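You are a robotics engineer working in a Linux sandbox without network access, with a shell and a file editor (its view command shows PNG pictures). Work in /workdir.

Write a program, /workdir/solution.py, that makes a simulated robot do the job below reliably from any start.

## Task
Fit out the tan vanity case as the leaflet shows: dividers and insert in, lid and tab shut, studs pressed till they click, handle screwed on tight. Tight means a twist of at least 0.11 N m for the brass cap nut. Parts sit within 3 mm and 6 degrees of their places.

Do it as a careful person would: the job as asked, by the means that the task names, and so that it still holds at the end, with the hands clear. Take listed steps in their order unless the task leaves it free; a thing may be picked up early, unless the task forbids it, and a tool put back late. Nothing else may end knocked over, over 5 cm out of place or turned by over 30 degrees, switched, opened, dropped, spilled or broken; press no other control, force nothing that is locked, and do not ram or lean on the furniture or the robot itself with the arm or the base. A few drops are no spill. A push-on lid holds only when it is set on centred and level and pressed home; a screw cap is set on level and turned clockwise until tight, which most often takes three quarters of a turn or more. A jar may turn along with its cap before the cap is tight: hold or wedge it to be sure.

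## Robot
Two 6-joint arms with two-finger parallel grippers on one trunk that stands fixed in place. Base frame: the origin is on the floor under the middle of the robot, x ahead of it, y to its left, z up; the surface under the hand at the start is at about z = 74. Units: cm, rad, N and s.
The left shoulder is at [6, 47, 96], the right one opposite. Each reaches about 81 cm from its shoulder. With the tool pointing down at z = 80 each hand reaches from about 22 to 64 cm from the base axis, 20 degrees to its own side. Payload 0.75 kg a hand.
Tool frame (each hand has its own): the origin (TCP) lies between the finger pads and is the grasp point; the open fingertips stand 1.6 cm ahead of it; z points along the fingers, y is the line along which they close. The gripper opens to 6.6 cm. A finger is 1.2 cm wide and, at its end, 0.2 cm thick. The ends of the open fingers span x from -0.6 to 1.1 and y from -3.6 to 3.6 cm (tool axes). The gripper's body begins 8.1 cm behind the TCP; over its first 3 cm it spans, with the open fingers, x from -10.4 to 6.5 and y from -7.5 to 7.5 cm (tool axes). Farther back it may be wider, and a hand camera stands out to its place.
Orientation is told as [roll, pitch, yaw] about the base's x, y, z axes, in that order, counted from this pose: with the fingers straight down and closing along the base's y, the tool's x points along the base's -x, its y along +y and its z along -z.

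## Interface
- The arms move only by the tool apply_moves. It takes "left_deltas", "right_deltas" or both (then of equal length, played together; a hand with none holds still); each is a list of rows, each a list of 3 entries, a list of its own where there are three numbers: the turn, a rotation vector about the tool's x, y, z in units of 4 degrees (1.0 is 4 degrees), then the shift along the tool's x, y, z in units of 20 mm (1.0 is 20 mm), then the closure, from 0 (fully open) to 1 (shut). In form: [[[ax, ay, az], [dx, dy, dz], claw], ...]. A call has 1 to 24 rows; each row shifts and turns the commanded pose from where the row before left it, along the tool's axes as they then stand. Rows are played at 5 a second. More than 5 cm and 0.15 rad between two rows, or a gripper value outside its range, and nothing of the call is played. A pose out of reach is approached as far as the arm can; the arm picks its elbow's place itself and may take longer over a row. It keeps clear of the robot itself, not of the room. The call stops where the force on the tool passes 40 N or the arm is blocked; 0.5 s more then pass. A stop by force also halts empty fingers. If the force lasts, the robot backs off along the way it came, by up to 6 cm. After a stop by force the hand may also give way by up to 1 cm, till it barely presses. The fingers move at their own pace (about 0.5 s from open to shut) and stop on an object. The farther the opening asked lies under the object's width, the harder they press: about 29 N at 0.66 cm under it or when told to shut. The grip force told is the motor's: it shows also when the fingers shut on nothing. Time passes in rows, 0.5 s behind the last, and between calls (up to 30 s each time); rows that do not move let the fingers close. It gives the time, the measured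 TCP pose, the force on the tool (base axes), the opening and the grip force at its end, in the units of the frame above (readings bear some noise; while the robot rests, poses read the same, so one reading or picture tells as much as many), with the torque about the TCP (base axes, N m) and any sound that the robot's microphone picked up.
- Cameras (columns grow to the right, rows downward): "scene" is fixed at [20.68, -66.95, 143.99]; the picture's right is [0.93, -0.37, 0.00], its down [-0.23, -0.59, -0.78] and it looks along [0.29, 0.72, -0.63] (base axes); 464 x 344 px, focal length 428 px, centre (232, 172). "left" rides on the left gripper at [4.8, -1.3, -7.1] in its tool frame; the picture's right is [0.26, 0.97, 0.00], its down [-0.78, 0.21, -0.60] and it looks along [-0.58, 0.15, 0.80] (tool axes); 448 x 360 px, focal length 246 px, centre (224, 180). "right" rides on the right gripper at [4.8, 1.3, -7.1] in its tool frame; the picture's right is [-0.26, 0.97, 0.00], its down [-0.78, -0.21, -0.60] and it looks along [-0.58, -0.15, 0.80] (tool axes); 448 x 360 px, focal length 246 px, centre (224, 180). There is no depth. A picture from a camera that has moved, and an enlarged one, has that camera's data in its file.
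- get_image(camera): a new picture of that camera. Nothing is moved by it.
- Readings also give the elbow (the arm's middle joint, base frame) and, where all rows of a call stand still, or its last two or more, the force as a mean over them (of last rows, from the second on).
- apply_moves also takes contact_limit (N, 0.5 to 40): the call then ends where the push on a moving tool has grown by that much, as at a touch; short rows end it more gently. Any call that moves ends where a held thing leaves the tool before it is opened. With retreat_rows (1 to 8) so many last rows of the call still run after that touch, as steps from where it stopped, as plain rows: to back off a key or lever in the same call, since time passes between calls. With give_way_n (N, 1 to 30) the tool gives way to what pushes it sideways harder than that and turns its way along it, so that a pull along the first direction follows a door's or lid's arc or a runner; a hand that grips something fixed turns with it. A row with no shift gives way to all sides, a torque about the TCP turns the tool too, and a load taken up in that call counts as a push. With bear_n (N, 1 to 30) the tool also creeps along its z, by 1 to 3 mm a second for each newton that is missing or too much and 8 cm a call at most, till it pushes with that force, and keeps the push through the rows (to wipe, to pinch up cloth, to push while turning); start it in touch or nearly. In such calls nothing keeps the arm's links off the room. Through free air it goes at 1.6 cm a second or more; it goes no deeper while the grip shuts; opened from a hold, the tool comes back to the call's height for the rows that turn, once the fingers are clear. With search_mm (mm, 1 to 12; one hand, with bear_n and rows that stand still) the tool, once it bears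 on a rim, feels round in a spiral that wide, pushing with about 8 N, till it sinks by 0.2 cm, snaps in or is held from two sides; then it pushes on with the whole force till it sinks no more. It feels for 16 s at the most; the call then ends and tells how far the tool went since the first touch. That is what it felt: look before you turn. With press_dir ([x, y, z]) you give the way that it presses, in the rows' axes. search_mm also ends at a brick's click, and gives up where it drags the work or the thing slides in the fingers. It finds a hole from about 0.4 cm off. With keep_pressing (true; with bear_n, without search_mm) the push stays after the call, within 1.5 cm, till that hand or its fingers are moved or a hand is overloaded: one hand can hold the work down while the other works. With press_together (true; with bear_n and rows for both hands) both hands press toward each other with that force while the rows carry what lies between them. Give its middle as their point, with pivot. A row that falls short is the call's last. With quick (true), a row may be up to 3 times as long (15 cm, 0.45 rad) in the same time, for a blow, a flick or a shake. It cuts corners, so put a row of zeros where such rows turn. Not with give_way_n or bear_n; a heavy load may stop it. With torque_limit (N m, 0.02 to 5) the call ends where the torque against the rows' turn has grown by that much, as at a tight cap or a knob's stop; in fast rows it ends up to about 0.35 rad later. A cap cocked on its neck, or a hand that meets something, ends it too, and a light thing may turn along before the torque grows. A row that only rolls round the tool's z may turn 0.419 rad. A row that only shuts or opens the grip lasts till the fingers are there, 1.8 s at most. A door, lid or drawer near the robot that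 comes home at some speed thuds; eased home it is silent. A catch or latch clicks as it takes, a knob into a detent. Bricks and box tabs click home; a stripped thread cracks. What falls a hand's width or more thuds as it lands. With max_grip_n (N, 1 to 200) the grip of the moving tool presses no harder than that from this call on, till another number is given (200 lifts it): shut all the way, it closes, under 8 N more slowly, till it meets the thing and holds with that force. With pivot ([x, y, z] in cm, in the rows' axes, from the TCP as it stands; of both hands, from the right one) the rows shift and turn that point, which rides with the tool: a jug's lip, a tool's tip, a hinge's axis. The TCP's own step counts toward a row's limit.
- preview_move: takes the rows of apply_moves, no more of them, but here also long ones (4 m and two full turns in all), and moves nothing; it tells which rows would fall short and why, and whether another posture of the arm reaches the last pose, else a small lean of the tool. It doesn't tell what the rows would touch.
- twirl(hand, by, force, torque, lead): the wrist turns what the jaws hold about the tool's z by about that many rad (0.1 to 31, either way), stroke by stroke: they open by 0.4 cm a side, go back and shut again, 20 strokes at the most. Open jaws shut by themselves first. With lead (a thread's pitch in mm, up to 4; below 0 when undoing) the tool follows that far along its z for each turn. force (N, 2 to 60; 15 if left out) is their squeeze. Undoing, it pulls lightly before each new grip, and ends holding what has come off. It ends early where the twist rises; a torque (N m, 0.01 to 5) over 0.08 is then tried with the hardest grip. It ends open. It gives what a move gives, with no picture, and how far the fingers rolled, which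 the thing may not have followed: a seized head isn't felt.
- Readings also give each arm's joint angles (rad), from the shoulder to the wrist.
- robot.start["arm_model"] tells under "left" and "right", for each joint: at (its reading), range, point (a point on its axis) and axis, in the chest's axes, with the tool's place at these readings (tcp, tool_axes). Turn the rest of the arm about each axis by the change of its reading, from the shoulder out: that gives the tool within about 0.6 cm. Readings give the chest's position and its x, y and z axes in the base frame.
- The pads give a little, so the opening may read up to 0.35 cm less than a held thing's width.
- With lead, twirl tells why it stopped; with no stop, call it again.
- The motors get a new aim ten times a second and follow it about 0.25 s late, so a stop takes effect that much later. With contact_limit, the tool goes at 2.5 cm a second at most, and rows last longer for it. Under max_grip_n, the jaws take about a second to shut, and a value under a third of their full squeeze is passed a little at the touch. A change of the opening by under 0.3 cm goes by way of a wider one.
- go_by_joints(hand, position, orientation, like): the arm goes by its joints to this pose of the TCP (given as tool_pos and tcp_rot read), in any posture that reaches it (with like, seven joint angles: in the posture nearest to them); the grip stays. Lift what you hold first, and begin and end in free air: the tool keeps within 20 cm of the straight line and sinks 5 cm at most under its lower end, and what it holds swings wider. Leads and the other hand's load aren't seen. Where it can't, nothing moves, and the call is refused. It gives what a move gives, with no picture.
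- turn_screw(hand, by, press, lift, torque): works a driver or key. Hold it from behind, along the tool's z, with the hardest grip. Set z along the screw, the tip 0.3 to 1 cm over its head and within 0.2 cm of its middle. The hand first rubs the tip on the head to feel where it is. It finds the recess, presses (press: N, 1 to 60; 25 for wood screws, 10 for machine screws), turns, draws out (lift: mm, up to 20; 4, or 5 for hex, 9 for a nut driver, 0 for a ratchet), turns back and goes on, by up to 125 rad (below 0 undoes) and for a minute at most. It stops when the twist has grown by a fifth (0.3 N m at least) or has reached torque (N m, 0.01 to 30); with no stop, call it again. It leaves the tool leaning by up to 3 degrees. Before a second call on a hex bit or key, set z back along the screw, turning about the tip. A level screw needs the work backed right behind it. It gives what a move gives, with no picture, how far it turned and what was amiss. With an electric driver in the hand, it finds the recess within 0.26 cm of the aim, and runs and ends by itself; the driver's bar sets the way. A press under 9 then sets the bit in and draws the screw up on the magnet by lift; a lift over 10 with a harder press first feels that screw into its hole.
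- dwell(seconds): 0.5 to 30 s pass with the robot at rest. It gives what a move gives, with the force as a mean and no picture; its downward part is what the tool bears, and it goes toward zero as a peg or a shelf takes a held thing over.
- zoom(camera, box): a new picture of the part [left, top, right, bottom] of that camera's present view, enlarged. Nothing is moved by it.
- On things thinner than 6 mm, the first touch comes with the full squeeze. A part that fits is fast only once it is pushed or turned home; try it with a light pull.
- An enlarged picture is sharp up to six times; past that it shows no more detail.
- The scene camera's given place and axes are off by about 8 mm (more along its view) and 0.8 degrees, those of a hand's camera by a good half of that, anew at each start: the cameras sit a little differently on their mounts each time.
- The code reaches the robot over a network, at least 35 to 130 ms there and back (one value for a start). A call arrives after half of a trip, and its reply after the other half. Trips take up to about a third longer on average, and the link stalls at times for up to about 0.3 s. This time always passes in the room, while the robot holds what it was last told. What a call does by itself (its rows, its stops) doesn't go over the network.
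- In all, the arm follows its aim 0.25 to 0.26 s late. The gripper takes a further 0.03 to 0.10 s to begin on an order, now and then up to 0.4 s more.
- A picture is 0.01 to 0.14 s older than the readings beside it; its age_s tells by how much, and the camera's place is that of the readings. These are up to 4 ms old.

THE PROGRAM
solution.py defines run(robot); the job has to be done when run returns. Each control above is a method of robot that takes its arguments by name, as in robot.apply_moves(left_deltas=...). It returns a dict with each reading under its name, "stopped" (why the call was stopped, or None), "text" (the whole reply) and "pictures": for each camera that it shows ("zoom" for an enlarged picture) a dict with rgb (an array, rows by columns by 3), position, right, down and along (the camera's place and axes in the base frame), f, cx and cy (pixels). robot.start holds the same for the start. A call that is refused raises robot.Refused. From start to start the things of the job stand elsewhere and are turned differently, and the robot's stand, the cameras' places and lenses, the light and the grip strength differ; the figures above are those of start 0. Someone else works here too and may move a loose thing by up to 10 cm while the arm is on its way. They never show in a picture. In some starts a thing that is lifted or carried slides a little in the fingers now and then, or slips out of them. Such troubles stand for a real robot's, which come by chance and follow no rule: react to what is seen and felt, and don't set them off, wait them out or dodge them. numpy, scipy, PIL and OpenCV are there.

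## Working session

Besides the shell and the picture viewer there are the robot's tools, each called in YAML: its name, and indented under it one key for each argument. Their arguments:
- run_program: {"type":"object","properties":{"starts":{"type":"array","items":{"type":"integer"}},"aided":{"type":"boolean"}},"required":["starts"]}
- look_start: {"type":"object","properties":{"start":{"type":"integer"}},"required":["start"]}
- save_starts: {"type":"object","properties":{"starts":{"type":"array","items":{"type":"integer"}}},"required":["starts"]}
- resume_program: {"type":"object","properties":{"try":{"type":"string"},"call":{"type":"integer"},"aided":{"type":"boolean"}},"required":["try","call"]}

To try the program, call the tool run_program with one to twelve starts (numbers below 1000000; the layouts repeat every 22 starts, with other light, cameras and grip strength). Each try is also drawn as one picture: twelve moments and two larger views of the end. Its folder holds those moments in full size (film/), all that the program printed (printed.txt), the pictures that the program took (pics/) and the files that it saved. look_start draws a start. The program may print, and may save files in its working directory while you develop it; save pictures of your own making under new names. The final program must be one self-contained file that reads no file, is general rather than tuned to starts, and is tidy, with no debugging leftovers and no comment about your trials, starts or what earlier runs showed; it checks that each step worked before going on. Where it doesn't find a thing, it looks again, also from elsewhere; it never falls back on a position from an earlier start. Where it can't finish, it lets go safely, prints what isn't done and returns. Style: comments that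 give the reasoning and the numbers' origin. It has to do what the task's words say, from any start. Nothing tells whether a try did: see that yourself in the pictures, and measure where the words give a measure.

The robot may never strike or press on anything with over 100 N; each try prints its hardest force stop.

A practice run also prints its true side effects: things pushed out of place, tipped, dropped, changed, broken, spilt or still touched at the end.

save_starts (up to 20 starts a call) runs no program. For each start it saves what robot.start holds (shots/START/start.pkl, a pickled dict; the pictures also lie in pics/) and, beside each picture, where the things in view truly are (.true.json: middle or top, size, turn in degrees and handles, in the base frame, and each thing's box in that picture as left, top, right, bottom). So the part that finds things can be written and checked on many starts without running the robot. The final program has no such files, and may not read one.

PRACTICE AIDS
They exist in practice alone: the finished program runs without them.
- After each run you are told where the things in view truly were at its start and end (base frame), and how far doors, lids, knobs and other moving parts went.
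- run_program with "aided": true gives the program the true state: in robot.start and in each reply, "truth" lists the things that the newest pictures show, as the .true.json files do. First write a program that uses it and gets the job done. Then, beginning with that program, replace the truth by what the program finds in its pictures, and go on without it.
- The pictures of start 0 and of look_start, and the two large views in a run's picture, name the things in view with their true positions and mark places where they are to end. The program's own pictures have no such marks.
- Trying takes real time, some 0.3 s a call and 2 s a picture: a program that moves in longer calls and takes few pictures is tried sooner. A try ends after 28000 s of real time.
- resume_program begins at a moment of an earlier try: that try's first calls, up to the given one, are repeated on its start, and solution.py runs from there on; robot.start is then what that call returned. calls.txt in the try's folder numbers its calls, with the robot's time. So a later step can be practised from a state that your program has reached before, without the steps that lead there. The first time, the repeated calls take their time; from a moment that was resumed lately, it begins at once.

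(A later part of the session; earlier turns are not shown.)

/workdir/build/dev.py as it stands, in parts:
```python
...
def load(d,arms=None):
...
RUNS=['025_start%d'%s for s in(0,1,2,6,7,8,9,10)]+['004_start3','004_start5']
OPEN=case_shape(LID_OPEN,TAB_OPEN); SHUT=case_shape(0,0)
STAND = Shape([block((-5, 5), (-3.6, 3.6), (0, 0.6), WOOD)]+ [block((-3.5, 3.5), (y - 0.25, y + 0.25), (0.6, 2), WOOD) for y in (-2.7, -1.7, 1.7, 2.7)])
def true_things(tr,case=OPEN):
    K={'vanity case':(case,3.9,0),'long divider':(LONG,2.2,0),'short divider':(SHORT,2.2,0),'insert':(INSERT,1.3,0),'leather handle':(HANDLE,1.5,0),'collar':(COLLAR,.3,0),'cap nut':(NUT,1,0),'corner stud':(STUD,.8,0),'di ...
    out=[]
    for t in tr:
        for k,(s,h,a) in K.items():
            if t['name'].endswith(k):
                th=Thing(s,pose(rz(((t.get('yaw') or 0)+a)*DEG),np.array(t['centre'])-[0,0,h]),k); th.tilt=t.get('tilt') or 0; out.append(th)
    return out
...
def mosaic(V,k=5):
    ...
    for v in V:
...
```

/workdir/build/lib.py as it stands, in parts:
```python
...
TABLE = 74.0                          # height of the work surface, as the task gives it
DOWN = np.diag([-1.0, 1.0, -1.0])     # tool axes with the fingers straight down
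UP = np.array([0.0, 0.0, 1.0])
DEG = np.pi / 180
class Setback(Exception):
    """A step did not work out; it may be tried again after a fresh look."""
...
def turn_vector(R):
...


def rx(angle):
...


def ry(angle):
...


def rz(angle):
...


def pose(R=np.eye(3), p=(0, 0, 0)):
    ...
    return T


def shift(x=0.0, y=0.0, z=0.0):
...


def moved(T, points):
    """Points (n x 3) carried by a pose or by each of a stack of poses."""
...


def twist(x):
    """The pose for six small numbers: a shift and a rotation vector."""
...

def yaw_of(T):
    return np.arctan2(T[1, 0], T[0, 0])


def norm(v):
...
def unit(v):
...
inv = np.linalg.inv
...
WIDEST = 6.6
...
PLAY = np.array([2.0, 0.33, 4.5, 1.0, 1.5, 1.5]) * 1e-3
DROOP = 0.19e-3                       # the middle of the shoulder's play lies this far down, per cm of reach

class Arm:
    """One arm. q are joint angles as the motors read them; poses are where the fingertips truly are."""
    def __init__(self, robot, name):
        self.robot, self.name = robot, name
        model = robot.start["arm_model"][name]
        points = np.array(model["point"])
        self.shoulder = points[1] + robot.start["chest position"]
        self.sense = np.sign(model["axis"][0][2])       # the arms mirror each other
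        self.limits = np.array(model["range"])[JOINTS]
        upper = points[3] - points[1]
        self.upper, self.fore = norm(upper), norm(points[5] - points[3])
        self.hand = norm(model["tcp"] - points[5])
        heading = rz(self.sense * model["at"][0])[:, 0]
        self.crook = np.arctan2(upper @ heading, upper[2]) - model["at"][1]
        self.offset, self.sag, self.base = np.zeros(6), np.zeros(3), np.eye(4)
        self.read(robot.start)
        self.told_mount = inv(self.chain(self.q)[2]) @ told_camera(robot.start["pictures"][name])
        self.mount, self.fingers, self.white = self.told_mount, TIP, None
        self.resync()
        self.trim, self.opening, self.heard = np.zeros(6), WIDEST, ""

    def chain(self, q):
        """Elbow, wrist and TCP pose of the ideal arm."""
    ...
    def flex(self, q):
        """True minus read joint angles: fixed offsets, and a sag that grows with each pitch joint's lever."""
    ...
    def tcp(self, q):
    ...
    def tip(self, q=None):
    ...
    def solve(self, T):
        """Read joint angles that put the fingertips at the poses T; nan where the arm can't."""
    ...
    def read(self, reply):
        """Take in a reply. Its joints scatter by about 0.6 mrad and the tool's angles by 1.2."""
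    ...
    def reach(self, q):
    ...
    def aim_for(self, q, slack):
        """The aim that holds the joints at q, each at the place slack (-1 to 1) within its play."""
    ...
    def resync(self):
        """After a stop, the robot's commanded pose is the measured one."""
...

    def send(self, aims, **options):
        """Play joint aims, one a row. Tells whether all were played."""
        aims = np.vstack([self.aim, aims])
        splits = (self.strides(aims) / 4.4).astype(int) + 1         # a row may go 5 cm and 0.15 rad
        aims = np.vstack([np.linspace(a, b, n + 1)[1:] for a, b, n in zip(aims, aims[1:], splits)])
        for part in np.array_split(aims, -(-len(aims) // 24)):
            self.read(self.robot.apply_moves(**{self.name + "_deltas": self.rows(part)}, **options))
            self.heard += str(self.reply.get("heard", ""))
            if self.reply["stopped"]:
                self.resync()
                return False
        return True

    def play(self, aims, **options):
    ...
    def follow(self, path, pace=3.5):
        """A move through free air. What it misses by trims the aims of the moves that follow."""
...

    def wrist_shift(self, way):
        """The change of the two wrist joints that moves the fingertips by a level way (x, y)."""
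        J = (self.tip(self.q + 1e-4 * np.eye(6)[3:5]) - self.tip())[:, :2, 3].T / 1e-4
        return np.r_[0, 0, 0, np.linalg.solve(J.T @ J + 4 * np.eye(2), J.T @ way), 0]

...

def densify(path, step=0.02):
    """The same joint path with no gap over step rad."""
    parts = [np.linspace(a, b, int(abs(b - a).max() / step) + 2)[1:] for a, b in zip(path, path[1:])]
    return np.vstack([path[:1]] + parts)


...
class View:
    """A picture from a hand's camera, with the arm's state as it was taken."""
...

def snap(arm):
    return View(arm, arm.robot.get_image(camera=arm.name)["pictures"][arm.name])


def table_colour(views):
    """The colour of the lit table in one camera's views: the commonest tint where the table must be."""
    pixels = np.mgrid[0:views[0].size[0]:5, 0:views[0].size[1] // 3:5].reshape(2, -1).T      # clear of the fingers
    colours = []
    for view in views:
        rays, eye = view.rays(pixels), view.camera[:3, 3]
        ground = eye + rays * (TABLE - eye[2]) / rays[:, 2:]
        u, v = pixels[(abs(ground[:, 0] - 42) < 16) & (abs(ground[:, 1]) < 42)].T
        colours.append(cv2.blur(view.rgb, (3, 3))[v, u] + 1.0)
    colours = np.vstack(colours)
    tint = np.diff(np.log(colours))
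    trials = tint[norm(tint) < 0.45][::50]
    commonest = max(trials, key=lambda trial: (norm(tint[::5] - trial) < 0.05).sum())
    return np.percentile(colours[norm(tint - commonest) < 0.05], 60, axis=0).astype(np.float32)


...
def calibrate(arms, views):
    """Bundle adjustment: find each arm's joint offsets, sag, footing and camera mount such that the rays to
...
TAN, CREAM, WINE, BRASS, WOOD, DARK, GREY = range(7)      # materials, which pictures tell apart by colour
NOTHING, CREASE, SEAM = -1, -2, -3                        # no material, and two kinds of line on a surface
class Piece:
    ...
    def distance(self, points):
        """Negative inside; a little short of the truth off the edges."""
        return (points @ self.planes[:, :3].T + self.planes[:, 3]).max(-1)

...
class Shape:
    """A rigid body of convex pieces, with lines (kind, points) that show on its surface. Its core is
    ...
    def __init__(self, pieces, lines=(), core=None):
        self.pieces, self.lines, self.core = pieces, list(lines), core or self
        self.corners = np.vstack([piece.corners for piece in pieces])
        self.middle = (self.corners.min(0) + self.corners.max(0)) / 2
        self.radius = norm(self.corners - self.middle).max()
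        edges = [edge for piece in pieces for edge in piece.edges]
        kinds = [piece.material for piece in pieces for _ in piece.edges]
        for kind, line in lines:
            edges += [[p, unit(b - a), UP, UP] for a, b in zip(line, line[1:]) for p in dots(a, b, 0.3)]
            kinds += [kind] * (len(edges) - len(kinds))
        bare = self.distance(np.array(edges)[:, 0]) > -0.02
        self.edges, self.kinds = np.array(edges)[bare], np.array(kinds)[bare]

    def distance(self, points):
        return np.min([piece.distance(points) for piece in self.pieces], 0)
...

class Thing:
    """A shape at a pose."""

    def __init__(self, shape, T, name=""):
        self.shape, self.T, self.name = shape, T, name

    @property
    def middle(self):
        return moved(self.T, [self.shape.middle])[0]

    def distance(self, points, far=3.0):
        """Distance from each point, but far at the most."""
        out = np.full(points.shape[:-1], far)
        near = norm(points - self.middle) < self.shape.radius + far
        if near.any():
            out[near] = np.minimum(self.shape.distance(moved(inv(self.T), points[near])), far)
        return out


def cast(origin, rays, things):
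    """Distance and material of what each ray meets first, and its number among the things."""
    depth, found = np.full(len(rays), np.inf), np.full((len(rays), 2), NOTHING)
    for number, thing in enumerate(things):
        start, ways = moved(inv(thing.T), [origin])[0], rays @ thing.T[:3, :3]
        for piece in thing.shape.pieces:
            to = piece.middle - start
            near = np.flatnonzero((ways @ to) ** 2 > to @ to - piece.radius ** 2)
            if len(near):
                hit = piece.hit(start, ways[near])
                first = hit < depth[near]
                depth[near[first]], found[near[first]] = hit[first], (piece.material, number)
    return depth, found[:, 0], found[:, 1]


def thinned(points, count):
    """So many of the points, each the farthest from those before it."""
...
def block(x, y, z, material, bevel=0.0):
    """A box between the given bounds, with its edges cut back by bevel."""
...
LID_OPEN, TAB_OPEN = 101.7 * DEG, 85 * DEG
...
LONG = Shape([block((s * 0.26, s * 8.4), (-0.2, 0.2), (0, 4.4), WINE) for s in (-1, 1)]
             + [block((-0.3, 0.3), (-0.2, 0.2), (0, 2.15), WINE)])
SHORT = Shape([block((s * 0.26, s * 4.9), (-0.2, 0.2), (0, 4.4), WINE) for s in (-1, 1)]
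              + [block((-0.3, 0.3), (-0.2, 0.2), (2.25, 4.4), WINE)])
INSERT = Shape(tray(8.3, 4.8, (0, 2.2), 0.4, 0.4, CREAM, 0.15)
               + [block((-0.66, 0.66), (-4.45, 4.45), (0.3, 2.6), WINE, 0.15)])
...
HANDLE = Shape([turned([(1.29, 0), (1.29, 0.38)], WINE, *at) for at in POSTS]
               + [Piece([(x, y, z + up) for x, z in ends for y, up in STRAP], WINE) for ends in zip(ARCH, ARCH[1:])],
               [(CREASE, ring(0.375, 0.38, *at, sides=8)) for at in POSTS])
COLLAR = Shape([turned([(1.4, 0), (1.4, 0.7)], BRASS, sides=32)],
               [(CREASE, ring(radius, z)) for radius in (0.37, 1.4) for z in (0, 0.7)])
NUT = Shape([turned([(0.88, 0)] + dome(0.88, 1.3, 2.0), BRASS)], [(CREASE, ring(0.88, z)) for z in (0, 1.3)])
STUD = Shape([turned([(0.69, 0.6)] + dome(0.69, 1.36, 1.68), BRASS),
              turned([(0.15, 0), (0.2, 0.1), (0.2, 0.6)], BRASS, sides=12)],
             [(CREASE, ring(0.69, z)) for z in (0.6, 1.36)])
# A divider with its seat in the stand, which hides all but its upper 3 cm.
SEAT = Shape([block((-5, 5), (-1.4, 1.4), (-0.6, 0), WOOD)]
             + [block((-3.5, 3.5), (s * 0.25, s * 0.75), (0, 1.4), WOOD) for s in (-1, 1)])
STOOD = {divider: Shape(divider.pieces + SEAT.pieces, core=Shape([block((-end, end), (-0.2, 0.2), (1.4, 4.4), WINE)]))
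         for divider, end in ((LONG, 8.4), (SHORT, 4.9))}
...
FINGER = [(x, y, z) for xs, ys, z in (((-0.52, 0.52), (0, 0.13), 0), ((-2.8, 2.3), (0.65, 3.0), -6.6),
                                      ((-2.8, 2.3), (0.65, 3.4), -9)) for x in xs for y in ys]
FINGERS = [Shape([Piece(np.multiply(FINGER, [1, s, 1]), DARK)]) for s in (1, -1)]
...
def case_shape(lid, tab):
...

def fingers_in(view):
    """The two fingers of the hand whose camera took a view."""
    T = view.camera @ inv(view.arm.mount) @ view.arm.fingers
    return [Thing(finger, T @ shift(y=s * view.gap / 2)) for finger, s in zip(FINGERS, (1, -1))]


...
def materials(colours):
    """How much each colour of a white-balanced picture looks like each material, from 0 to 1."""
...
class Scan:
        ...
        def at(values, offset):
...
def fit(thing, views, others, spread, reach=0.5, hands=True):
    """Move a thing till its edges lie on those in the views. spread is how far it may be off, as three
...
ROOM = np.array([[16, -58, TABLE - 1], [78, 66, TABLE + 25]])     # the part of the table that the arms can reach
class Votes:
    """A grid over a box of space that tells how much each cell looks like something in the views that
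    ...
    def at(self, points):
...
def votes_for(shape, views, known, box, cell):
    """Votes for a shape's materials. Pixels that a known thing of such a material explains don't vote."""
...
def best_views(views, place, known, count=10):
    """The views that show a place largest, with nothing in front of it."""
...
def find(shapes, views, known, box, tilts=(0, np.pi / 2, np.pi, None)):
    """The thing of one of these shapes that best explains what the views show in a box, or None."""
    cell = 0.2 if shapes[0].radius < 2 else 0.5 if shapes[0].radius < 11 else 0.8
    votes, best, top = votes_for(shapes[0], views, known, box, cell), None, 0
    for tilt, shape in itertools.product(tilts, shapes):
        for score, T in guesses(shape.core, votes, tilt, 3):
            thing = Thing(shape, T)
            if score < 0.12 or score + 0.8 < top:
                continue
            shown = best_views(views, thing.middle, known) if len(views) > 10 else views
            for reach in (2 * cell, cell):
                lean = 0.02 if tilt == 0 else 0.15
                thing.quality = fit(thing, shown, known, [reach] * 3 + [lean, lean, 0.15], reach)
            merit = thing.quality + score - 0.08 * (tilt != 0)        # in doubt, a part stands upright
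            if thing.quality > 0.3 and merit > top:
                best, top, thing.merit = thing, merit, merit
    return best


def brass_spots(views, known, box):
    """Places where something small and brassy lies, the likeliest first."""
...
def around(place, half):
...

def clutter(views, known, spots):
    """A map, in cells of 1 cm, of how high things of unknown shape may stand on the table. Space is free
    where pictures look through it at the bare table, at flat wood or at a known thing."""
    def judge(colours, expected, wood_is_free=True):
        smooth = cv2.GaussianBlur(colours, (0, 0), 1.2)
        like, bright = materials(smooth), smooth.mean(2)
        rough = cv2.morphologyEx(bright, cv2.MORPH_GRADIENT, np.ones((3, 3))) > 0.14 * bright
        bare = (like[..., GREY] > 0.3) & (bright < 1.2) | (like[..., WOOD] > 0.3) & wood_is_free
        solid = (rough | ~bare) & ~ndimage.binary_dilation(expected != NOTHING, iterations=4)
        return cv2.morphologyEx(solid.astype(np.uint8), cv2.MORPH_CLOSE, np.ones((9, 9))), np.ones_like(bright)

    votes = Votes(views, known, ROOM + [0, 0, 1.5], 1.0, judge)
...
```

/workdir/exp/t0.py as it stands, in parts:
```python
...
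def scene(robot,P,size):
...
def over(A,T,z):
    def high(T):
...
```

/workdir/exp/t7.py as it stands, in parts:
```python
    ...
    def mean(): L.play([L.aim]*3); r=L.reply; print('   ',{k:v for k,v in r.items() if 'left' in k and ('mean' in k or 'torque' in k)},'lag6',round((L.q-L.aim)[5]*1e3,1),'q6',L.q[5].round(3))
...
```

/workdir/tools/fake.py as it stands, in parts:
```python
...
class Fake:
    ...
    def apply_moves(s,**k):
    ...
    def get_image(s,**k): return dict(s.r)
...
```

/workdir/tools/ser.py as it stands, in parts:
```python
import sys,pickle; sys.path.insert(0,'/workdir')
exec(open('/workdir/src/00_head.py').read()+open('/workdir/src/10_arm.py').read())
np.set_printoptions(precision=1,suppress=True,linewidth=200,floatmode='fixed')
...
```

View /workdir/tmp/m.png

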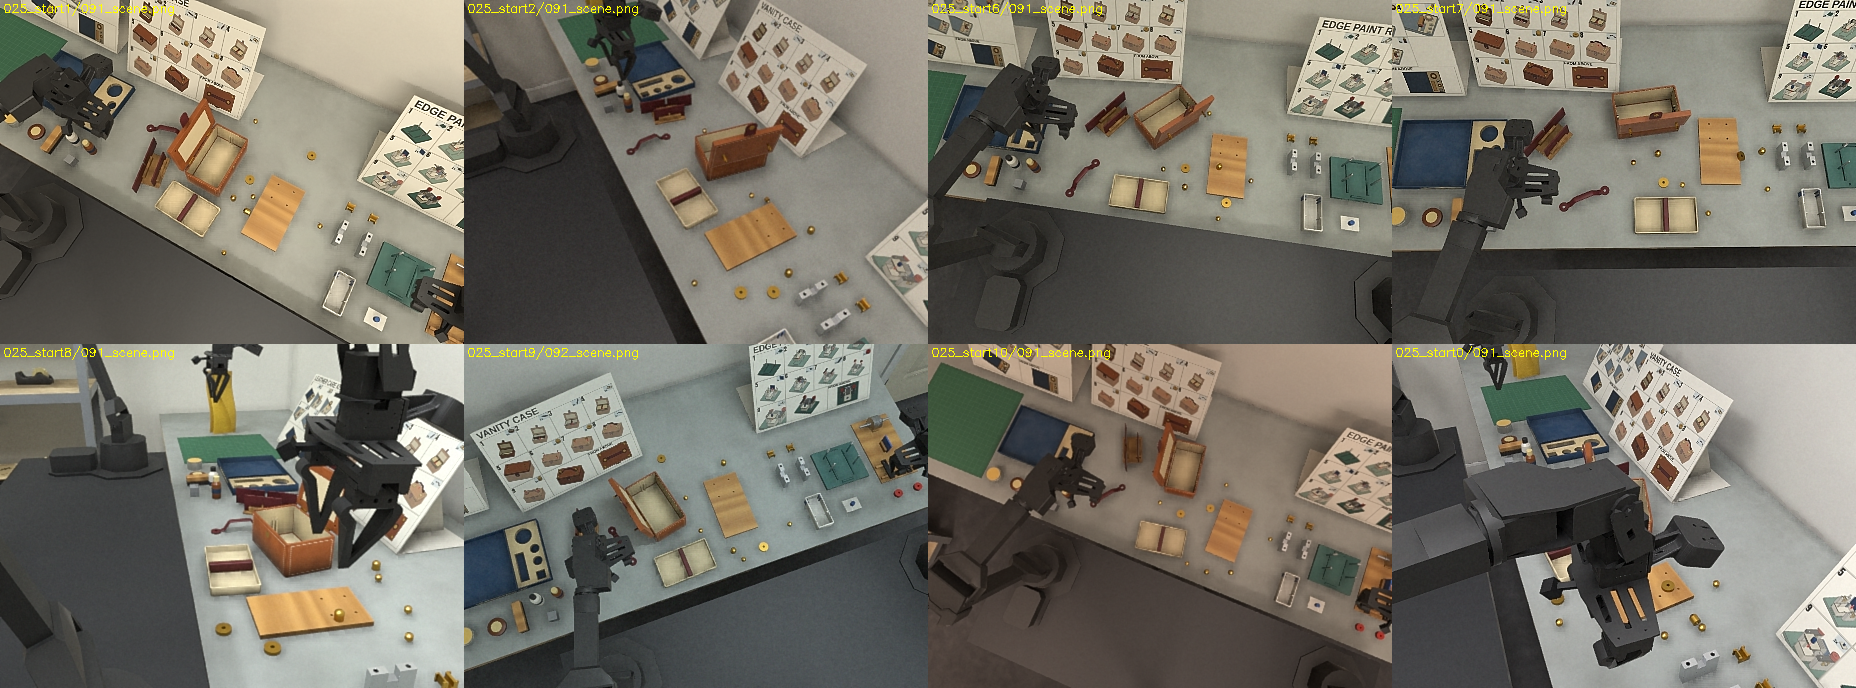

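```bash
cd /workdir; python - <<'E'
s=open('src/10_arm.py').read()
a=s.index('    def wrist_shift'); b=s.index('def densify')
s=s[:a]+'''    def jacobian(self):
        """Shift and turn of the fingertips, in base axes, for a radian of each joint."""
        return gap_between(self.tip(), self.tip(self.q + 1e-4 * np.eye(6))).T / 1e-4

    def nudge(self, T, rows=1):
        """A step of up to a centimetre toward T. The shoulder moves in jerks, so it is left stuck in the
        middle of its play and the elbow sets the height. The wrist has the least play and makes up for
        what the heavy joints leave; that tilts the tool by half a degree for 2 mm."""
        weights = 1 / np.array([0.02, 0.02, 0.05, 0.02, 0.02, 0.005])
        J, miss = self.jacobian() * weights[:, None], gap_between(self.tip(), T) * weights
        need = np.linalg.lstsq(J * [1, 0, 1, 1, 1, 1], miss, rcond=None)[0]
        need = np.linalg.lstsq(J * (abs(need) > [4e-3, 1, 2.5e-3, 0, 0, 0]), miss, rcond=None)[0].clip(-0.08, 0.08)
        slack = np.where(abs(need) > 1.5e-3, np.sign(need), self.slack * [0.6, 0, 0.6, 1, 1, 1])
        # Joints overshoot a little as they break loose, so the last few mrad are held back.
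        aim = self.aim + need - 0.4 * need.clip(-4e-3, 4e-3) + 0.7 * (slack - self.slack) * PLAY
        aims = np.linspace(self.aim, aim, rows + 1)[np.r_[1:rows + 1, rows]]
        # The robot passes over changes under about 2 mm. So the shoulder's aim zigzags within its play,
        # which moves nothing.
        aims[:, 1] = self.aim_for(self.q, slack)[1] - 0.008 * (np.arange(rows, -1, -1) % 2)
        self.slack = slack
        self.play(aims)

    def settle(self, T, within=0.05, tries=8):
        for attempt in range(tries):
            if norm(gap_between(self.tip(), T) * [1, 1, 0.5, 0, 0, 4]) < within * (1 + attempt / 8):
                break
            self.nudge(T)
        note("settle", attempt, gap_between(T, self.tip()) * [10, 10, 10, 57, 57, 57])

    def press(self, force, rows=4):
        """Bear straight down on what the fingertips, or what they hold, already touch."""
        yielding = -force * self.jacobian()[2] / 100 / STIFFNESS
        self.slack = np.sign(yielding) * (abs(yielding) > 2e-3)
        self.play(np.linspace(self.aim, self.aim_for(self.q, self.slack) + yielding, rows + 1)[1:])

    def spin(self, angle, step, **options):
        """Turn the last joint alone, by step rad a row. Tells whether it went all the way."""
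        count = min(int(abs(angle) / step) + 1, 24)
        units = round(angle / count / (4 * DEG), 2)
        rows = [[[0, 0, float(self.sense * units)], [0, 0, 0], 1 - self.opening / WIDEST]] * count
        self.aim[5] += count * units * 4 * DEG
        self.command = self.command @ pose(rz(self.sense * count * units * 4 * DEG))
        return self.call(rows, **options)

    def grip(self, opening, **options):
        self.opening = opening
        self.play(self.aim, **options)
        return self.gap


'''+s[b:]
s=s.replace('''        for part in np.array_split(aims, -(-len(aims) // 24)):
            self.read(self.robot.apply_moves(**{self.name + "_deltas": self.rows(part)}, **options))
            self.heard += str(self.reply.get("heard", ""))
            if self.reply["stopped"]:
                self.resync()
                return False
        return True
''','''        return all(self.call(self.rows(part), **options) for part in np.array_split(aims, -(-len(aims) // 24)))
''')
s=s.replace('''    def send(self, aims''','''    def call(self, rows, **options):
        self.read(self.robot.apply_moves(**{self.name + "_deltas": rows}, **options))
        self.heard += str(self.reply.get("heard") or "")
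        if self.reply["stopped"]:
            self.resync()
        return not self.reply["stopped"]

    def send(self, aims''')
s=s.replace('''DROOP = 0.19e-3 ''','''STIFFNESS = np.array([80, 80, 80, 10, 10, 10])     # N m a rad, from the force read as an aim passes a contact
DROOP = 0.19e-3 ''')
s=s.replace('''np.zeros(6), WIDEST, ""
''','''np.zeros(6), WIDEST, ""
        self.load, self.hold = None, None               # the thing in the fingers, and its pose in their frame
''')
open('src/10_arm.py','w').write(s)

s=open('src/00_head.py').read()
s=s.replace('''def yaw_of(T):''','''def gap_between(A, B):
    """The shift and the turn, in base axes, that lead from pose A to pose B."""
    return np.concatenate([(B - A)[..., :3, 3], turn_vector(B[..., :3, :3] @ A[:3, :3].T)], -1)


def tilt_of(T):
    return np.arccos(np.clip(T[..., 2, 2], -1, 1))


def yaw_of(T):''')
open('src/00_head.py','w').write(s)

s=open('src/20_view.py').read()
a=s.index('def snap'); b=s.index('def table_colour')
s=s[:a]+'''def snap(arm, place=None, width=None):
    """A view from a hand; if asked, enlarged so as to show width cm round a place."""
    if place is not None:
        lens = arm.robot.start["pictures"][arm.name]
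        size = np.array(lens["rgb"].shape[1::-1])
        x, y, depth = moved(inv(arm.tcp(arm.q) @ arm.mount), [place])[0]
        span = size * max(lens["f"] * width / max(depth, 1) / size[0], 0.2)
        if span[0] < 0.9 * size[0]:
            corner = np.clip(lens["f"] * np.array([x, y]) / depth + (size - span) / 2, 0, size - span)
            box = np.r_[corner, corner + span].round().astype(int).tolist()
            return View(arm, arm.robot.zoom(camera=arm.name, box=box)["pictures"]["zoom"])
    return View(arm, arm.robot.get_image(camera=arm.name)["pictures"][arm.name])


'''+s[b:]
open('src/20_view.py','w').write(s)

s=open('src/40_shapes.py').read()
a=s.index('class Thing'); b=s.index('def cast')
s=s[:a]+'''class Thing:
    """A shape at a pose. quality tells how well pictures last bore that out, from 0 to 1."""

    def __init__(self, shape, T):
        self.shape, self.T, self.quality = shape, T, 0.0

    @property
    def middle(self):
        return moved(self.T, [self.shape.middle])[0]

    def distance(self, points, far=3.0):
        """Distance from each point, but far at the most."""
        out, local = np.full(points.shape[:-1], far), moved(inv(self.T), points)
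        near = (abs(local - self.shape.middle) < np.ptp(self.shape.corners, axis=0) / 2 + far).all(-1)
        if near.any():
            out[near] = np.minimum(self.shape.distance(local[near]), far)
        return out


'''+s[b:]
s=s.replace("return (points @ self.planes[:, :3].T + self.planes[:, 3]).max(-1)","return (self.planes[:, :3] @ points.T + self.planes[:, 3:]).max(0)")
s=s.replace('''np.array(kinds)[bare]
''','''np.array(kinds)[bare]
        self.skin = thinned(self.edges[:, 0], int(12 + 7 * self.radius))      # stands for it in tests of clearance
''')
open('src/40_shapes.py','w').write(s)
s=open('src/55_find.py').read()
s=s[:s.index('\n\ndef clutter')]
open('src/55_find.py','w').write(s)
s=open('build/dev.py').read()
s=s.replace("np.array(t['centre'])-[0,0,h]),k); th.tilt","np.array(t['centre'])-[0,0,h])); th.name=k; th.tilt").replace("(COLLAR,.3,0)","(COLLAR,.35,0)").replace("(STUD,.8,0)","(STUD,.85,0)")
open('build/dev.py','w').write(s)
E
cat > src/60_bench.py <<'E'


# ---------------------------------------------------------------- the bench, and ways across it

def clutter(views, known, spots):
    """Two maps of the table in cells of 1 cm: how high things of unknown shape stand, and where it is bare."""
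    def judge(flat, darkest):
        def blocked(colours, expected):
            smooth = cv2.GaussianBlur(colours, (0, 0), 1.2)
            like, bright = materials(smooth), smooth.mean(2)
            even = cv2.morphologyEx(bright, cv2.MORPH_GRADIENT, np.ones((3, 3))) < 0.14 * bright
            table = (like[..., GREY] > 0.3) & (bright > darkest) & (bright < 1.2) & even
            free = table | ndimage.binary_dilation((like[..., flat] > 0.3).any(2) | (expected != NOTHING), iterations=3)
            return cv2.morphologyEx(np.uint8(~free), cv2.MORPH_CLOSE, np.ones((9, 9))), np.ones_like(bright)
        return blocked

    def closed(values, size):
        return ndimage.grey_closing(values * 1.0, size)

    ground = np.c_[ROOM[:, :2], [TABLE + 0.5, TABLE + 1]]
    bare = Votes(views, known, ground, 1.0, judge([], 0.55)).share[..., 0] < 0.55
    wood = votes_for(SEAT, views, known, ground, 1.0).share[..., 0] > 0.5
    wood = closed(ndimage.binary_opening(wood, np.ones((2, 2))), 5)
    # Space is free where pictures look through it at the table, at wood, at brass or at a known thing.
    blocked = Votes(views, known, ROOM + 1.5 * UP, 1.0, judge([WOOD, BRASS], 0)).share
    height = closed(np.cumprod(blocked > 0.72, 2).sum(2), 5)
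    # Grey things show only by their outlines, so whatever leaves a trace counts as 5 cm high.
    trace = closed(blocked[..., 0] > 0.5, 5) > ndimage.maximum_filter(wood, 3)
    trace = ndimage.binary_opening(trace, np.ones((2, 2)))
    # Broad things hide the space above them. The spots tracked on them tell how high they really are.
    tops = np.zeros_like(height)
    cells = np.clip(np.rint(spots[:, :2] - ROOM[0, :2]).astype(int), 0, np.array(tops.shape) - 1)
    np.maximum.at(tops, tuple(cells.T), spots[:, 2] - TABLE)
    tops = np.maximum.accumulate(ndimage.maximum_filter(tops * trace, (5, 25)))
    height = np.maximum(np.clip(height, 5, np.maximum(tops + 3, 9)) * trace, wood)
    on_table = np.maximum.accumulate(bare.mean(1) > 0.5)[:, None]      # from its front edge on
    return height * on_table, bare & on_table & (height == 0)


# The hand in the fingertips' frame: the rail that the fingers run on, the camera, the bracket opposite
# it and the motor, after the sizes that the task gives.
HAND = thinned(Shape([block((-2.3, 1.7), (-7.5, 7.5), (-11.6, -9.4), DARK),
                      block((1.7, 6.3), (-3.2, 3.2), (-12, -8.7), DARK),
                      block((-11.8, -2.3), (-2.8, 2.8), (-15.6, -11.1), DARK),
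                      block((-3.5, 3.5), (-3.5, 3.5), (-24, -11.6), DARK)]).edges[:, 0], 90)
FINGER_SKIN = np.vstack([FINGER[:4], thinned(FINGERS[0].edges[:, 0], 26)])
SAFE = 2.5                            # clearance that is ample for a move at speed


class Bench:
    """The known things on the table, and a field of distances from the table and all else."""

    def __init__(self):
        self.things, self.field, self.bare = [], None, None

    def chart(self, views, spots):
        height, bare = clutter(views, self.things, spots)
        solid = np.arange(-2.5, 40) < height[..., None]
        self.field = (ndimage.distance_transform_edt(~solid) - ndimage.distance_transform_edt(solid)) + solid - 0.5
        self.bare = ndimage.distance_transform_edt(np.pad(bare, 1))[1:-1, 1:-1] - 0.5

    def others(self, *things):
        return [thing for thing in self.things if thing not in things]

    def bareness(self, points):
        """How far the table under each point is bare all round."""
        return ndimage.map_coordinates(self.bare, np.moveaxis(points[..., :2] - ROOM[0, :2], -1, 0), order=1)

    def distance(self, points, things):
        cells = np.moveaxis(points - [*ROOM[0, :2], TABLE - 2.5], -1, 0)
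        out = np.minimum(ndimage.map_coordinates(self.field, cells, order=1, mode="nearest"), 3)
        for thing in things:
            near = points[..., 2] < thing.middle[2] + thing.shape.radius + 3
            out[near] = np.minimum(out[near], thing.distance(points[near]))
        return out

    def clearances(self, arm, q, opening, things):
        """For each posture, the distances of points on the hand and forearm, and what each should have."""
        finger = FINGER_SKIN + [0, opening / 2, 0]
        skin = np.vstack([finger, finger * [1, -1, 1], HAND])
        elbow, wrist = [moved(arm.base, joint) for joint in arm.chain(q + arm.flex(q))[:2]]
        forearm = np.linspace(wrist, elbow, 10, axis=1) - 4.5 * UP
        distances = self.distance(np.concatenate([moved(arm.tip(q), skin), forearm], 1), things)
        # The fingertips are placed to a millimetre and may brush the table; the rest is known more roughly.
        return distances, np.r_[np.interp(-skin[:, 2], [0, 3, 9], [0.1, 0.6, 1.0]), np.ones(10)]

    def effort(self, arm, T, opening, things):
        """How awkward each of a stack of fingertip poses is: 0 when easy, inf when impossible."""
        q = arm.solve(T)
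        cost = strain(q)
        able = np.isfinite(cost)
        if able.any():
            distances, wanted = self.clearances(arm, q[able], opening, things)
            room = ((distances + 0.3) / (wanted + 0.3)).min(1)
            cost[able] += np.where(room > 0.35, 4 * np.maximum(1.4 - room, 0) ** 2, np.inf)
        return cost

    def route(self, arm, goal):
        """A joint path to a goal: straight if that is clear, else rising at the start and sinking at the end."""
        things = self.others(arm.load)

        def gaps(path):
            least = self.clearances(arm, path, max(arm.gap, arm.opening), things)[0].min(1)
            if arm.load:
                carried = moved(arm.tip(path) @ arm.hold, arm.load.shape.skin)
                least = np.minimum(least, self.distance(carried, things).min(1))
            return least

        lift = np.array([0, -1, 0, 0, 1, 0])            # raises the hand by about 5 cm for 0.1 rad, and keeps its tilt
        rises = itertools.product((0, 0.06, 0.13, 0.22, 0.33, 0.46), repeat=2)
        ways = [np.array([arm.q, arm.q + a * lift, goal + b * lift, goal]) for a, b in rises]
        ways.sort(key=lambda way: abs(np.diff(way[:, 1])).sum())
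        # Beside the open lid or a leaflet the way may have to bend sideways too.
        chance = np.random.default_rng(0)
        ways += [way + np.outer([0, 1, 1, 0], [0.1, 0.05, 0.15, 0, 0.1, 0.3]) * chance.normal(size=(4, 6))
                 for way in ways * 3]
        floor = min(0.8, gaps(np.array([arm.q, goal])).min() - 0.15)
        best, lowest = None, np.inf
        for number, way in enumerate(ways):
            path = densify(np.clip(way, *(arm.limits + [0.03, -0.03]).T), 0.025)
            strides = norm(np.diff(path, axis=0) * [45, 45, 30, 20, 20, 8])       # roughly in cm
            if strides.sum() < lowest and (best is None or number < 36):
                clear = gaps(path[1:])
                cost = strides @ (1 + 3 * np.maximum(SAFE - clear, 0) ** 2)
                if clear.min() > floor and cost < lowest:
                    best, lowest = path, cost
        if best is None:
            raise Setback("no clear way for the %s arm" % arm.name)
        return best

    def go(self, arm, T):
        goal = arm.solve(T)
        if np.isnan(goal).any():
            raise Setback("out of the %s arm's reach" % arm.name)
        arm.follow(self.route(arm, goal), 2.5 if arm.load else 3.5)

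    def inspect(self, arm, thing, count=2, width=None):
        """Views of a thing from different sides. They show width cm, or else the thing with a margin."""
        width = width or 2 * thing.shape.radius + 9
        if not arm.load:
            arm.opening = WIDEST
        heading, slant, far = [a.ravel() for a in np.meshgrid(np.arange(0, 360, 24) * DEG,
                                                              np.array([18, 32, 46, 58]) * DEG, [1, 1.3, 1.7])]
        # The thing is sighted 20 degrees off the fingers' line, where they leave the picture free.
        aim = (inv(arm.fingers) @ arm.mount)[:3, 3] + np.outer(far * np.clip(width, 16, 27), ry(-20 * DEG) @ UP)
        T = pose(rz(heading) @ ry(20 * DEG - slant) @ DOWN, thing.middle) @ pose(p=-aim)
        q, things = arm.solve(T), self.others(arm.load)
        cost = strain(q) / 3 + 1.5 * far + 2 * abs(slant - 0.65)
        points, sights = moved(thing.T, thing.shape.skin[:24]), np.zeros((len(T), 3))
        for k in np.flatnonzero(np.isfinite(cost)):
            camera = arm.tcp(q[k]) @ arm.mount
            rays, local = points - camera[:3, 3], moved(inv(camera), points)
            carried = [Thing(arm.load.shape, T[k] @ arm.hold)] if arm.load else []
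            hand = fingers_at(T[k], arm.gap if arm.load else WIDEST) + carried
            seen = cast(camera[:3, 3], unit(rays), self.others(thing, arm.load) + hand)[0] > norm(rays) - 0.5
            seen &= (abs(local[:, :2]) < local[:, 2:] * [0.88, 0.7]).all(1)       # the picture's half sizes over f
            room = min([self.clearances(arm, q[k:k + 1], WIDEST, things)[0].min()]
                       + [self.distance(moved(load.T, load.shape.skin), things).min() for load in carried])
            cost[k] += 6 * (1 - seen.mean()) if room > 2 and seen.any() else np.inf
            sights[k] = unit(rays.mean(0))
        views = []
        while len(views) < count and np.isfinite(cost.min()):
            k = np.nanargmin(cost + 0.3 * abs(q - arm.q).max(1))
            self.go(arm, T[k])
            views.append(snap(arm, thing.middle, width))
            cost += 12 * np.maximum(sights @ sights[k] - 0.55, 0)
        if not views:
            raise Setback("the %s hand can't get a view there" % arm.name)
        return views


def strain(q):
    """The cost of postures with the elbow nearly straight, the wrist nearly straight or a joint near its end."""
    excess = np.stack([(0.95 - q[..., 2]) / 0.3, (0.5 - q[..., 4]) / 0.25, (abs(q[..., 5]) - 2.6) / 0.25])
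    return np.nan_to_num((np.maximum(excess, 0) ** 2).sum(0), nan=np.inf)
E
python - <<'E'
s=open('/workdir/src/45_kit.py').read()
s=s[:s.index('def fingers_in')]+'''def fingers_at(T, gap):
    return [Thing(finger, T @ shift(y=s * gap / 2)) for finger, s in zip(FINGERS, (1, -1))]


def fingers_in(view):
    """The two fingers of the hand whose camera took a view."""
    return fingers_at(view.camera @ inv(view.arm.mount) @ view.arm.fingers, view.gap)
'''
open('/workdir/src/45_kit.py','w').write(s)
E
cat > src/65_sight.py <<'E'


# ---------------------------------------------------------------- keeping track of things

# Where the left hand takes its first pictures: x, y, heading, pitch and roll. They cover its half of the
# table from all sides and work every joint, which the calibration needs. The right hand mirrors them.
TOUR = [(30, 30, -20, 0, 0), (28, 38, 20, 10, 0), (40, 45, -30, 15, 10), (48, 42, -100, 10, 0), (50, 32, -140, 15, 0),
        (50, 20, -90, 5, 20), (47, 15, -160, 0, 0), (40, 15, -120, 10, 0), (36, 22, -70, 20, -15), (22, 25, -30, 10, 0),
        (22, 10, 0, 10, -10), (30, 8, -50, 0, 0), (44, 14, -20, 10, -25), (40, 0, 80, 10, -20), (30, -2, 50, 0, -10),
        (25, 0, 20, 15, 0), (34, 18, 60, 15, 0), (30, 40, 0, 0, 0)]
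ALOFT = TABLE + 28                    # fingertips this high clear the open lid's tab by 5 cm
BRASSES = [STUD, NUT, COLLAR]
LOW_ROOM = np.c_[ROOM[:, :2], [TABLE - 1, TABLE + 7]]
SEEN = 0.35                           # a thing that is there shows over half of its edges, a wrong guess a fifth
STILL = [0.3, 0.3, 0.08, 0.003, 0.003, 0.03]        # spread of a thing that stands on the table


def tour_stops(arm):
    s = np.sign(arm.shoulder[1])
    x, y, heading, pitch, roll = np.transpose(TOUR)
    R = rz(s * heading * DEG) @ ry(pitch * DEG) @ rx(s * roll * DEG) @ DOWN
    stops = arm.solve(pose(R, np.c_[x, s * y, np.full(len(x), ALOFT)]))
    return stops[~np.isnan(stops[:, 0])]


def kind_of(thing):
    return next((divider for divider, stood in STOOD.items() if thing.shape is stood), thing.shape)


class Watcher:
    """Finds the things of the job and keeps track of them."""

    def __init__(self, robot):
        self.arms = self.left, self.right = Arm(robot, "left"), Arm(robot, "right")
        self.bench, self.case, self.spots = Bench(), None, None
        self.fitted = {}              # the parts that are in place, with their poses in the case
        self.foreign = []             # brassy things that a close look showed not to be of the kit
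        self.missed = {}              # for each kind of part, where one was last lost from sight

    def use(self, arm):
        """Only one arm works at a time; the other waits where its tour ends."""
        idle = self.right if arm is self.left else self.left
        rest = tour_stops(idle)[-1]
        if abs(idle.q - rest).max() > 0.15:
            idle.follow(self.bench.route(idle, rest))
        return arm

    def tour(self):
        """Pictures of the whole table, from above all that stands on it."""
        views = []
        for arm in self.arms:
            rise = max(ALOFT - arm.tip()[2, 3], 0) / arm.reach(arm.q)
            arm.follow(np.array([arm.q + [0, -rise, 0, 0, rise, 0], tour_stops(arm)[-1]]))
        for arm in self.arms[::-1]:
            arm.opening = arm.opening if arm.load else WIDEST
            for q in tour_stops(arm):
                arm.follow(q[None])
                views.append(snap(arm))
        return views

    def survey(self):
        views = self.tour()
        for arm in self.arms:
            arm.white = table_colour([view for view in views if view.arm is arm])
        self.spots = calibrate(self.arms, views)
        self.take_stock(views)

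    def take_stock(self, views):
        things = self.bench.things = []
        for shape in (OPEN, INSERT, STOOD[LONG], HANDLE, STOOD[SHORT]):
            things += filter(None, [find([shape], views, things, ROOM if shape is OPEN else LOW_ROOM, (0,))])
        if not things or things[0].shape is not OPEN:
            raise Setback("the case was not found")
        self.case = things[0]
        self.count_brass(views, LOW_ROOM - [[0, 0, 0], [0, 0, 3]])
        self.level(views)
        self.bench.chart(views, self.spots)

    def level(self, views):
        """Pictures alone can't tell the height and tilt of the whole scene. What stands upright on the
        table, on the stand's 6 mm base or on the 1 cm board does; the arms' footings are set by that."""
        sure = [thing for thing in self.bench.things if thing.quality > 0.5 and tilt_of(thing.T) < 0.1] + [self.case]
        feet = np.array([moved(thing.T, [thing.shape.corners.min(0) * UP])[0] for thing in sure]) - TABLE * UP
        middle, plane = feet.mean(0) * [1, 1, 0] + TABLE * UP, np.zeros(3)
        A = np.c_[np.ones(len(feet)), feet[:, 1] - middle[1], middle[0] - feet[:, 0]]
        brass = np.array([thing.shape in BRASSES for thing in sure])
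        miss, weight = feet[:, 2], 1.0 * ~brass
        for _ in range(5):
            plane += np.linalg.solve(A.T @ (A * weight[:, None]) + np.diag([0.01, 30, 30]), A.T @ (weight * miss))
            miss = feet[:, 2] - A @ plane
            miss -= brass & (miss > 0.5)
            weight = 1 / (1 + (miss / 0.1) ** 2) ** 2
        note("level", plane * [1, 1e3, 1e3], miss)
        fix = shift(*middle) @ twist(-np.r_[0, 0, plane, 0]) @ shift(*-middle)
        self.spots = moved(fix, self.spots)
        for arm in self.arms:
            arm.base = fix @ arm.base
        for view in views:
            view.camera = fix @ view.camera
        for thing in self.bench.things:
            thing.T = fix @ thing.T
        self.put_case(self.case.T)

    def loose(self, *kinds):
        return [thing for thing in self.bench.others(*self.fitted, *self.foreign) if kind_of(thing) in kinds]

    def count_brass(self, views, box):
        """List anew the loose brass parts within a box."""
        self.bench.things = self.bench.others(*[part for part in self.loose(*BRASSES) if inside(part.middle, box)
                                                and best_views(views, part.middle, self.bench.others(part))])
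        things, tried = self.bench.things, []
        for _ in range(2):            # of two parts that touch, the second shows once the first is known
            for spot in brass_spots(views, things, box)[:16]:
                if all(norm(spot - old) > 1 for old in tried) and all(t.distance(spot[None])[0] > 0.1 for t in things):
                    tried.append(spot)
                    part = find(BRASSES, best_views(views, spot, things), things, around(spot, 2.4))
                    things += [part] if part else []

    def put_case(self, T):
        """Note where the case is. It stands level, and takes along what is fitted."""
        self.case.T = pose(rz(yaw_of(T)), [*T[:2, 3], np.clip(T[2, 3], TABLE - 0.2, TABLE + 0.2)])
        for part, seat in self.fitted.items():
            part.T = self.case.T @ seat

    def case_shows(self, views, spread=STILL, reach=0.6):
        """Correct the case's pose by some views, unless it is not where it was."""
        before = self.case.T
        quality = fit(self.case, views, self.bench.things, spread, reach)
        note("case", round(quality, 2), gap_between(before, self.case.T) * [10, 10, 10, 57, 57, 57], self.case)
        self.put_case(self.case.T if quality > SEEN else before)
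        return quality > SEEN

    def wider_looks(self, place):
        """Views in which to search for something that is gone from a place: first nearby, then all over."""
        place = np.r_[place[:2], TABLE + 2]
        arm = self.left if self.left.load else self.nearer(place)
        yield (self.bench.inspect(self.use(arm), Thing(INSERT, shift(*place)), 4, 60),
               np.c_[around(place, 24)[:, :2], ROOM[:, 2]])
        if not self.left.load:
            yield self.tour(), ROOM

    def nearer(self, place):
        """The left arm, which does the fitting, unless the place is beyond its easy reach."""
        spans = [norm((place - arm.shoulder)[:2]) for arm in self.arms]
        return self.left if spans[0] < max(62, spans[1]) else self.right

    def find_case(self):
        views = self.bench.inspect(self.use(self.left), self.case)
        if self.case_shows(views):
            return views
        for views, box in self.wider_looks(self.case.middle):
            found = find([self.case.shape], views, self.bench.others(self.case, *self.fitted), box, (0,))
            if found:
                self.put_case(found.T)
                views = self.bench.inspect(self.use(self.left), self.case)
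                if self.case_shows(views):
                    return views
        raise Setback("the case was not found again")

    def confirm(self, part):
        """Look closely at a loose part. Returns it as it is now, or None if no such part is there."""
        kind, place, others = kind_of(part), part.middle, self.bench.others(part)
        views = self.bench.inspect(self.use(self.nearer(place)), part)
        lean = 0.03 if tilt_of(part.T) < 0.1 else 0.15
        part.quality = fit(part, views, others, [0.3, 0.3, 0.2, lean, lean, 0.05], 0.6)
        note("confirm", round(part.quality, 2), part)
        if kind in BRASSES and (part.quality < 0.55 or lean > 0.1):
            self.count_brass(views, around(place, 3.0))
            there = [other for other in self.loose(*BRASSES) if norm(other.middle - place) < 3]
            note("there", [round(other.quality, 2) for other in there], *there)
            self.foreign += [other for other in there if other.quality < SEEN]
            part = next((other for other in there if other.shape is kind and other.quality > SEEN), None)
        elif part.quality < SEEN:
            self.bench.things, part = others, None
        if part is None:
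            self.missed[kind] = place
        return part

    def search(self, kind, views, box):
        box = np.minimum(box, [999, 999, TABLE + 15])
        if kind in BRASSES:
            self.count_brass(views, box)
        else:
            shapes = [kind, STOOD[kind]] if kind in STOOD else [kind]
            self.bench.things += filter(None, [find(shapes, views, self.bench.things, box)])

    def locate(self, kind):
        """A loose part of a kind, freshly measured."""
        looks = None
        for _ in range(8):
            if self.loose(kind):
                part = self.confirm(max(self.loose(kind), key=lambda part: (
                    min(part.quality, 0.55) - 0.002 * norm(part.middle - self.left.shoulder))))
                if part:
                    return part
            else:
                looks = looks or self.wider_looks(self.missed.get(kind, self.case.middle))
                look = next(looks, None)
                if look is None:
                    break
                self.search(kind, *look)
        raise Setback("no loose %s was found" % NAMES[kind])
E
cat >> src/55_find.py <<'E'


def inside(place, box):
    return ((place > box[0]) & (place < box[1])).all()
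E
python - <<'E'
s=open('/workdir/src/45_kit.py').read()
s=s.replace('''def fingers_at''','''OPEN, AJAR, SHUT = case_shape(LID_OPEN, TAB_OPEN), case_shape(0, TAB_OPEN), case_shape(0, 0)


def fingers_at''')
s=s.replace('''# A divider with its seat''','''NAMES = {LONG: "long divider", SHORT: "short divider", INSERT: "insert", STUD: "stud", COLLAR: "collar",
         HANDLE: "handle", NUT: "cap nut"}
# A divider with its seat''')
open('/workdir/src/45_kit.py','w').write(s)
s=open('/workdir/src/55_find.py').read()
s=s.replace('''    for tilt, shape in itertools.product(tilts, shapes):
''','''    for tilt, shape in itertools.product(tilts, shapes):
        if tilt != 0 and best and best.quality > 0.62:
            break
''').replace("best, top, thing.merit = thing, merit, merit","best, top = thing, merit").replace("thing.quality > 0.3 and merit","thing.quality > 0.22 and merit").replace("merit = thing.quality + score - 0.08 * (tilt != 0)        #","merit = thing.quality + score / 2 - 0.05 * (tilt != 0)    #").replace("score + 0.8 < top","score / 2 + 0.75 < top")
open('/workdir/src/55_find.py','w').write(s)
s=open('/workdir/build/dev.py').read()
s=s.replace("OPEN=case_shape(LID_OPEN,TAB_OPEN); SHUT=case_shape(0,0)\n","")
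s+='''
from harness import dump,undump,LET
'''
open('/workdir/build/dev.py','w').write(s)
E
cat > build/harness.py <<'E'
"""Development wrapper: logs calls, compares estimates with the truth, saves checkpoints."""
import pickle,sys,traceback,time,os
import numpy as np, lib
from lib import *
def _reg():
    r={k:v for k,v in vars(lib).items() if isinstance(v,lib.Shape)}; r.update({'STOOD%d'%i:v for i,v in enumerate(lib.STOOD.values())}); return r
def dump(o,f):
    ids={id(v):k for k,v in _reg().items()}
    class P(pickle.Pickler):
        def persistent_id(s,x): return 'robot' if isinstance(x,Log) else ids.get(id(x))
    with open(f,'wb') as h: P(h).dump(o)
def undump(f,robot=None):
    r=_reg(); r['robot']=robot
    class U(pickle.Unpickler):
        def persistent_load(s,k): return r[k]
    return U(open(f,'rb')).load()
LET={STUD:'S',NUT:'N',COLLAR:'C',LONG:'Lo',SHORT:'Sh',INSERT:'In',HANDLE:'Ha',OPEN:'Ca',AJAR:'Ca',SHUT:'Ca'}
TRUE={'S':('corner stud',.85),'N':('cap nut',1),'C':('collar',.35),'Lo':('long divider',2.2),'Sh':('short divider',2.2),'In':('insert',1.3),'Ha':('leather handle',1.5),'Ca':('vanity case',3.9)}
class Log:
    def __init__(s, robot):
        s.robot = robot; s.start = robot.start; s.Refused = robot.Refused; s.n0=0
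        s.log = [('start', {}, s.strip(robot.start))]; s.truth=robot.start.get('truth'); s.t=0
    def strip(s, r):
        r = dict(r); r['pictures'] = {k: {a: b for a, b in v.items() if a != 'rgb'} for k, v in r.get('pictures', {}).items()}
        return r
    def __getattr__(s, n):
        if n.startswith('__'): raise AttributeError(n)
        def f(**k):
            r = getattr(s.robot, n)(**k); s.log.append((n, k, s.strip(r))); s.truth=r.get('truth') or s.truth; s.t=r.get('time',s.t)
            if r.get('stopped') or r.get('heard'): s.note('!!',r.get('stopped') or '',r.get('heard') or '')
            return r
        return f
    def fmt(s,a):
        if isinstance(a,lib.Thing):
            k=LET.get(kind_of(a),'?'); n,h=TRUE.get(k,('??',0)); c=moved(a.T,[[0,0,h]])[0]; o='%s%s y%.1f t%.0f'%(k,s.fmt(c),yaw_of(a.T)/DEG,tilt_of(a.T)/DEG)
            l=[t for t in s.truth or [] if t['name'].endswith(n)]
            if l:
                t=min(l,key=lambda t:norm(c-t['centre'])); o+=' (true %s y%s t%s)'%(s.fmt(np.array(t['centre'])),t.get('yaw',''),t.get('tilt',''))
            return o
        if isinstance(a,np.ndarray): return '['+' '.join(('%.2f'%x).rstrip('0').rstrip('.') for x in a.ravel())+']'
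        return '%.2f'%a if isinstance(a,float) else str(a)
    def note(s,*a): print('#%d %.0fs'%(s.n0+len(s.log)-1,s.t),*map(s.fmt,a))
def main(robot,body):
    L=Log(robot); out=sys.stdout; sys.stdout=open('out.txt','w',buffering=1); lib.note=L.note
    def checkpoint(job,tag):
        n=L.n0+len(L.log)-1; dump((job,L.start),'ck_%04d.pkl'%n); L.note('=====',tag,'cpu %.0f'%time.process_time()); pickle.dump(L.log,open('log.pkl','wb'))
    lib.checkpoint=checkpoint
    try: body(L)
    except Exception: print(traceback.format_exc()[-1800:])
    finally: L.note('end cpu %.0f'%time.process_time()); pickle.dump(L.log,open('log.pkl','wb')); sys.stdout=out
def resume(L,f):
    job,L.start=undump(f,L); L.n0=int(f[-8:-4]); return job
E
tools/mk; cd build; cat > /tmp/a.py <<'E'
from dev import *
for r in RUNS[int(os.environ['K'])::2]:
    arms,V,X,tr=survey(r); W=Watcher.__new__(Watcher); W.arms=W.left,W.right=arms; W.bench=Bench(); W.fitted={}; W.foreign=[]; W.missed={}; W.spots=X
    for A in arms: A.load=A.hold=None
    lib.note=print; t0=time.time(); W.take_stock(V); th=true_things(tr); o=[]
    for t in W.loose(*BRASSES):
        u=min(th,key=lambda u:norm(u.middle-t.middle)); o.append((LET.get(u.shape,'?')+('%d'%u.tilt if u.tilt else '') if norm(u.middle-t.middle)<1.5 else '-')+':%s%.0f %.2f'%(LET[t.shape],tilt_of(t.T)/DEG,t.quality))
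    print(r,' | '.join(o),'%.0f s'%(time.time()-t0)); dump(W,'/workdir/tmp/w_%s.pkl'%r)
    h=(W.bench.field<0).sum(2)-3; c=cv2.applyColorMap(np.clip(np.sqrt(h/25)*255,0,255).astype(np.uint8),cv2.COLORMAP_JET); c[(h==0)&(W.bench.bare<0)]=0; c=cv2.resize(c,None,fx=5,fy=5,interpolation=0)
    m=mosaic(V); k=cv2.resize(np.uint8(W.bench.bare<0),None,fx=5,fy=5,interpolation=0)>0; m[k]=m[k]//3+c[k]//3*2; cv2.imwrite('/workdir/tmp/map_%s.png'%r,m)
E
export OMP_NUM_THREADS=1 OPENBLAS_NUM_THREADS=1; K=0 python - </tmp/a.py >/tmp/o0 2>&1 & K=1 python - </tmp/a.py > /tmp/o1 2>&1; wait; cat /tmp/o0 /tmp/o1 | sed 's/  */ /g'; cp /tmp/a.py /workdir/tools/stock.py; cd ..; python tools/mont.py tmp/m.png 3 1 tmp/map_025*.png tmp/map_004_start3.png
```

```text
Still running in the background as job /tmp/bash_jobs.1000/39e234a81e99 (pid 4911).
```

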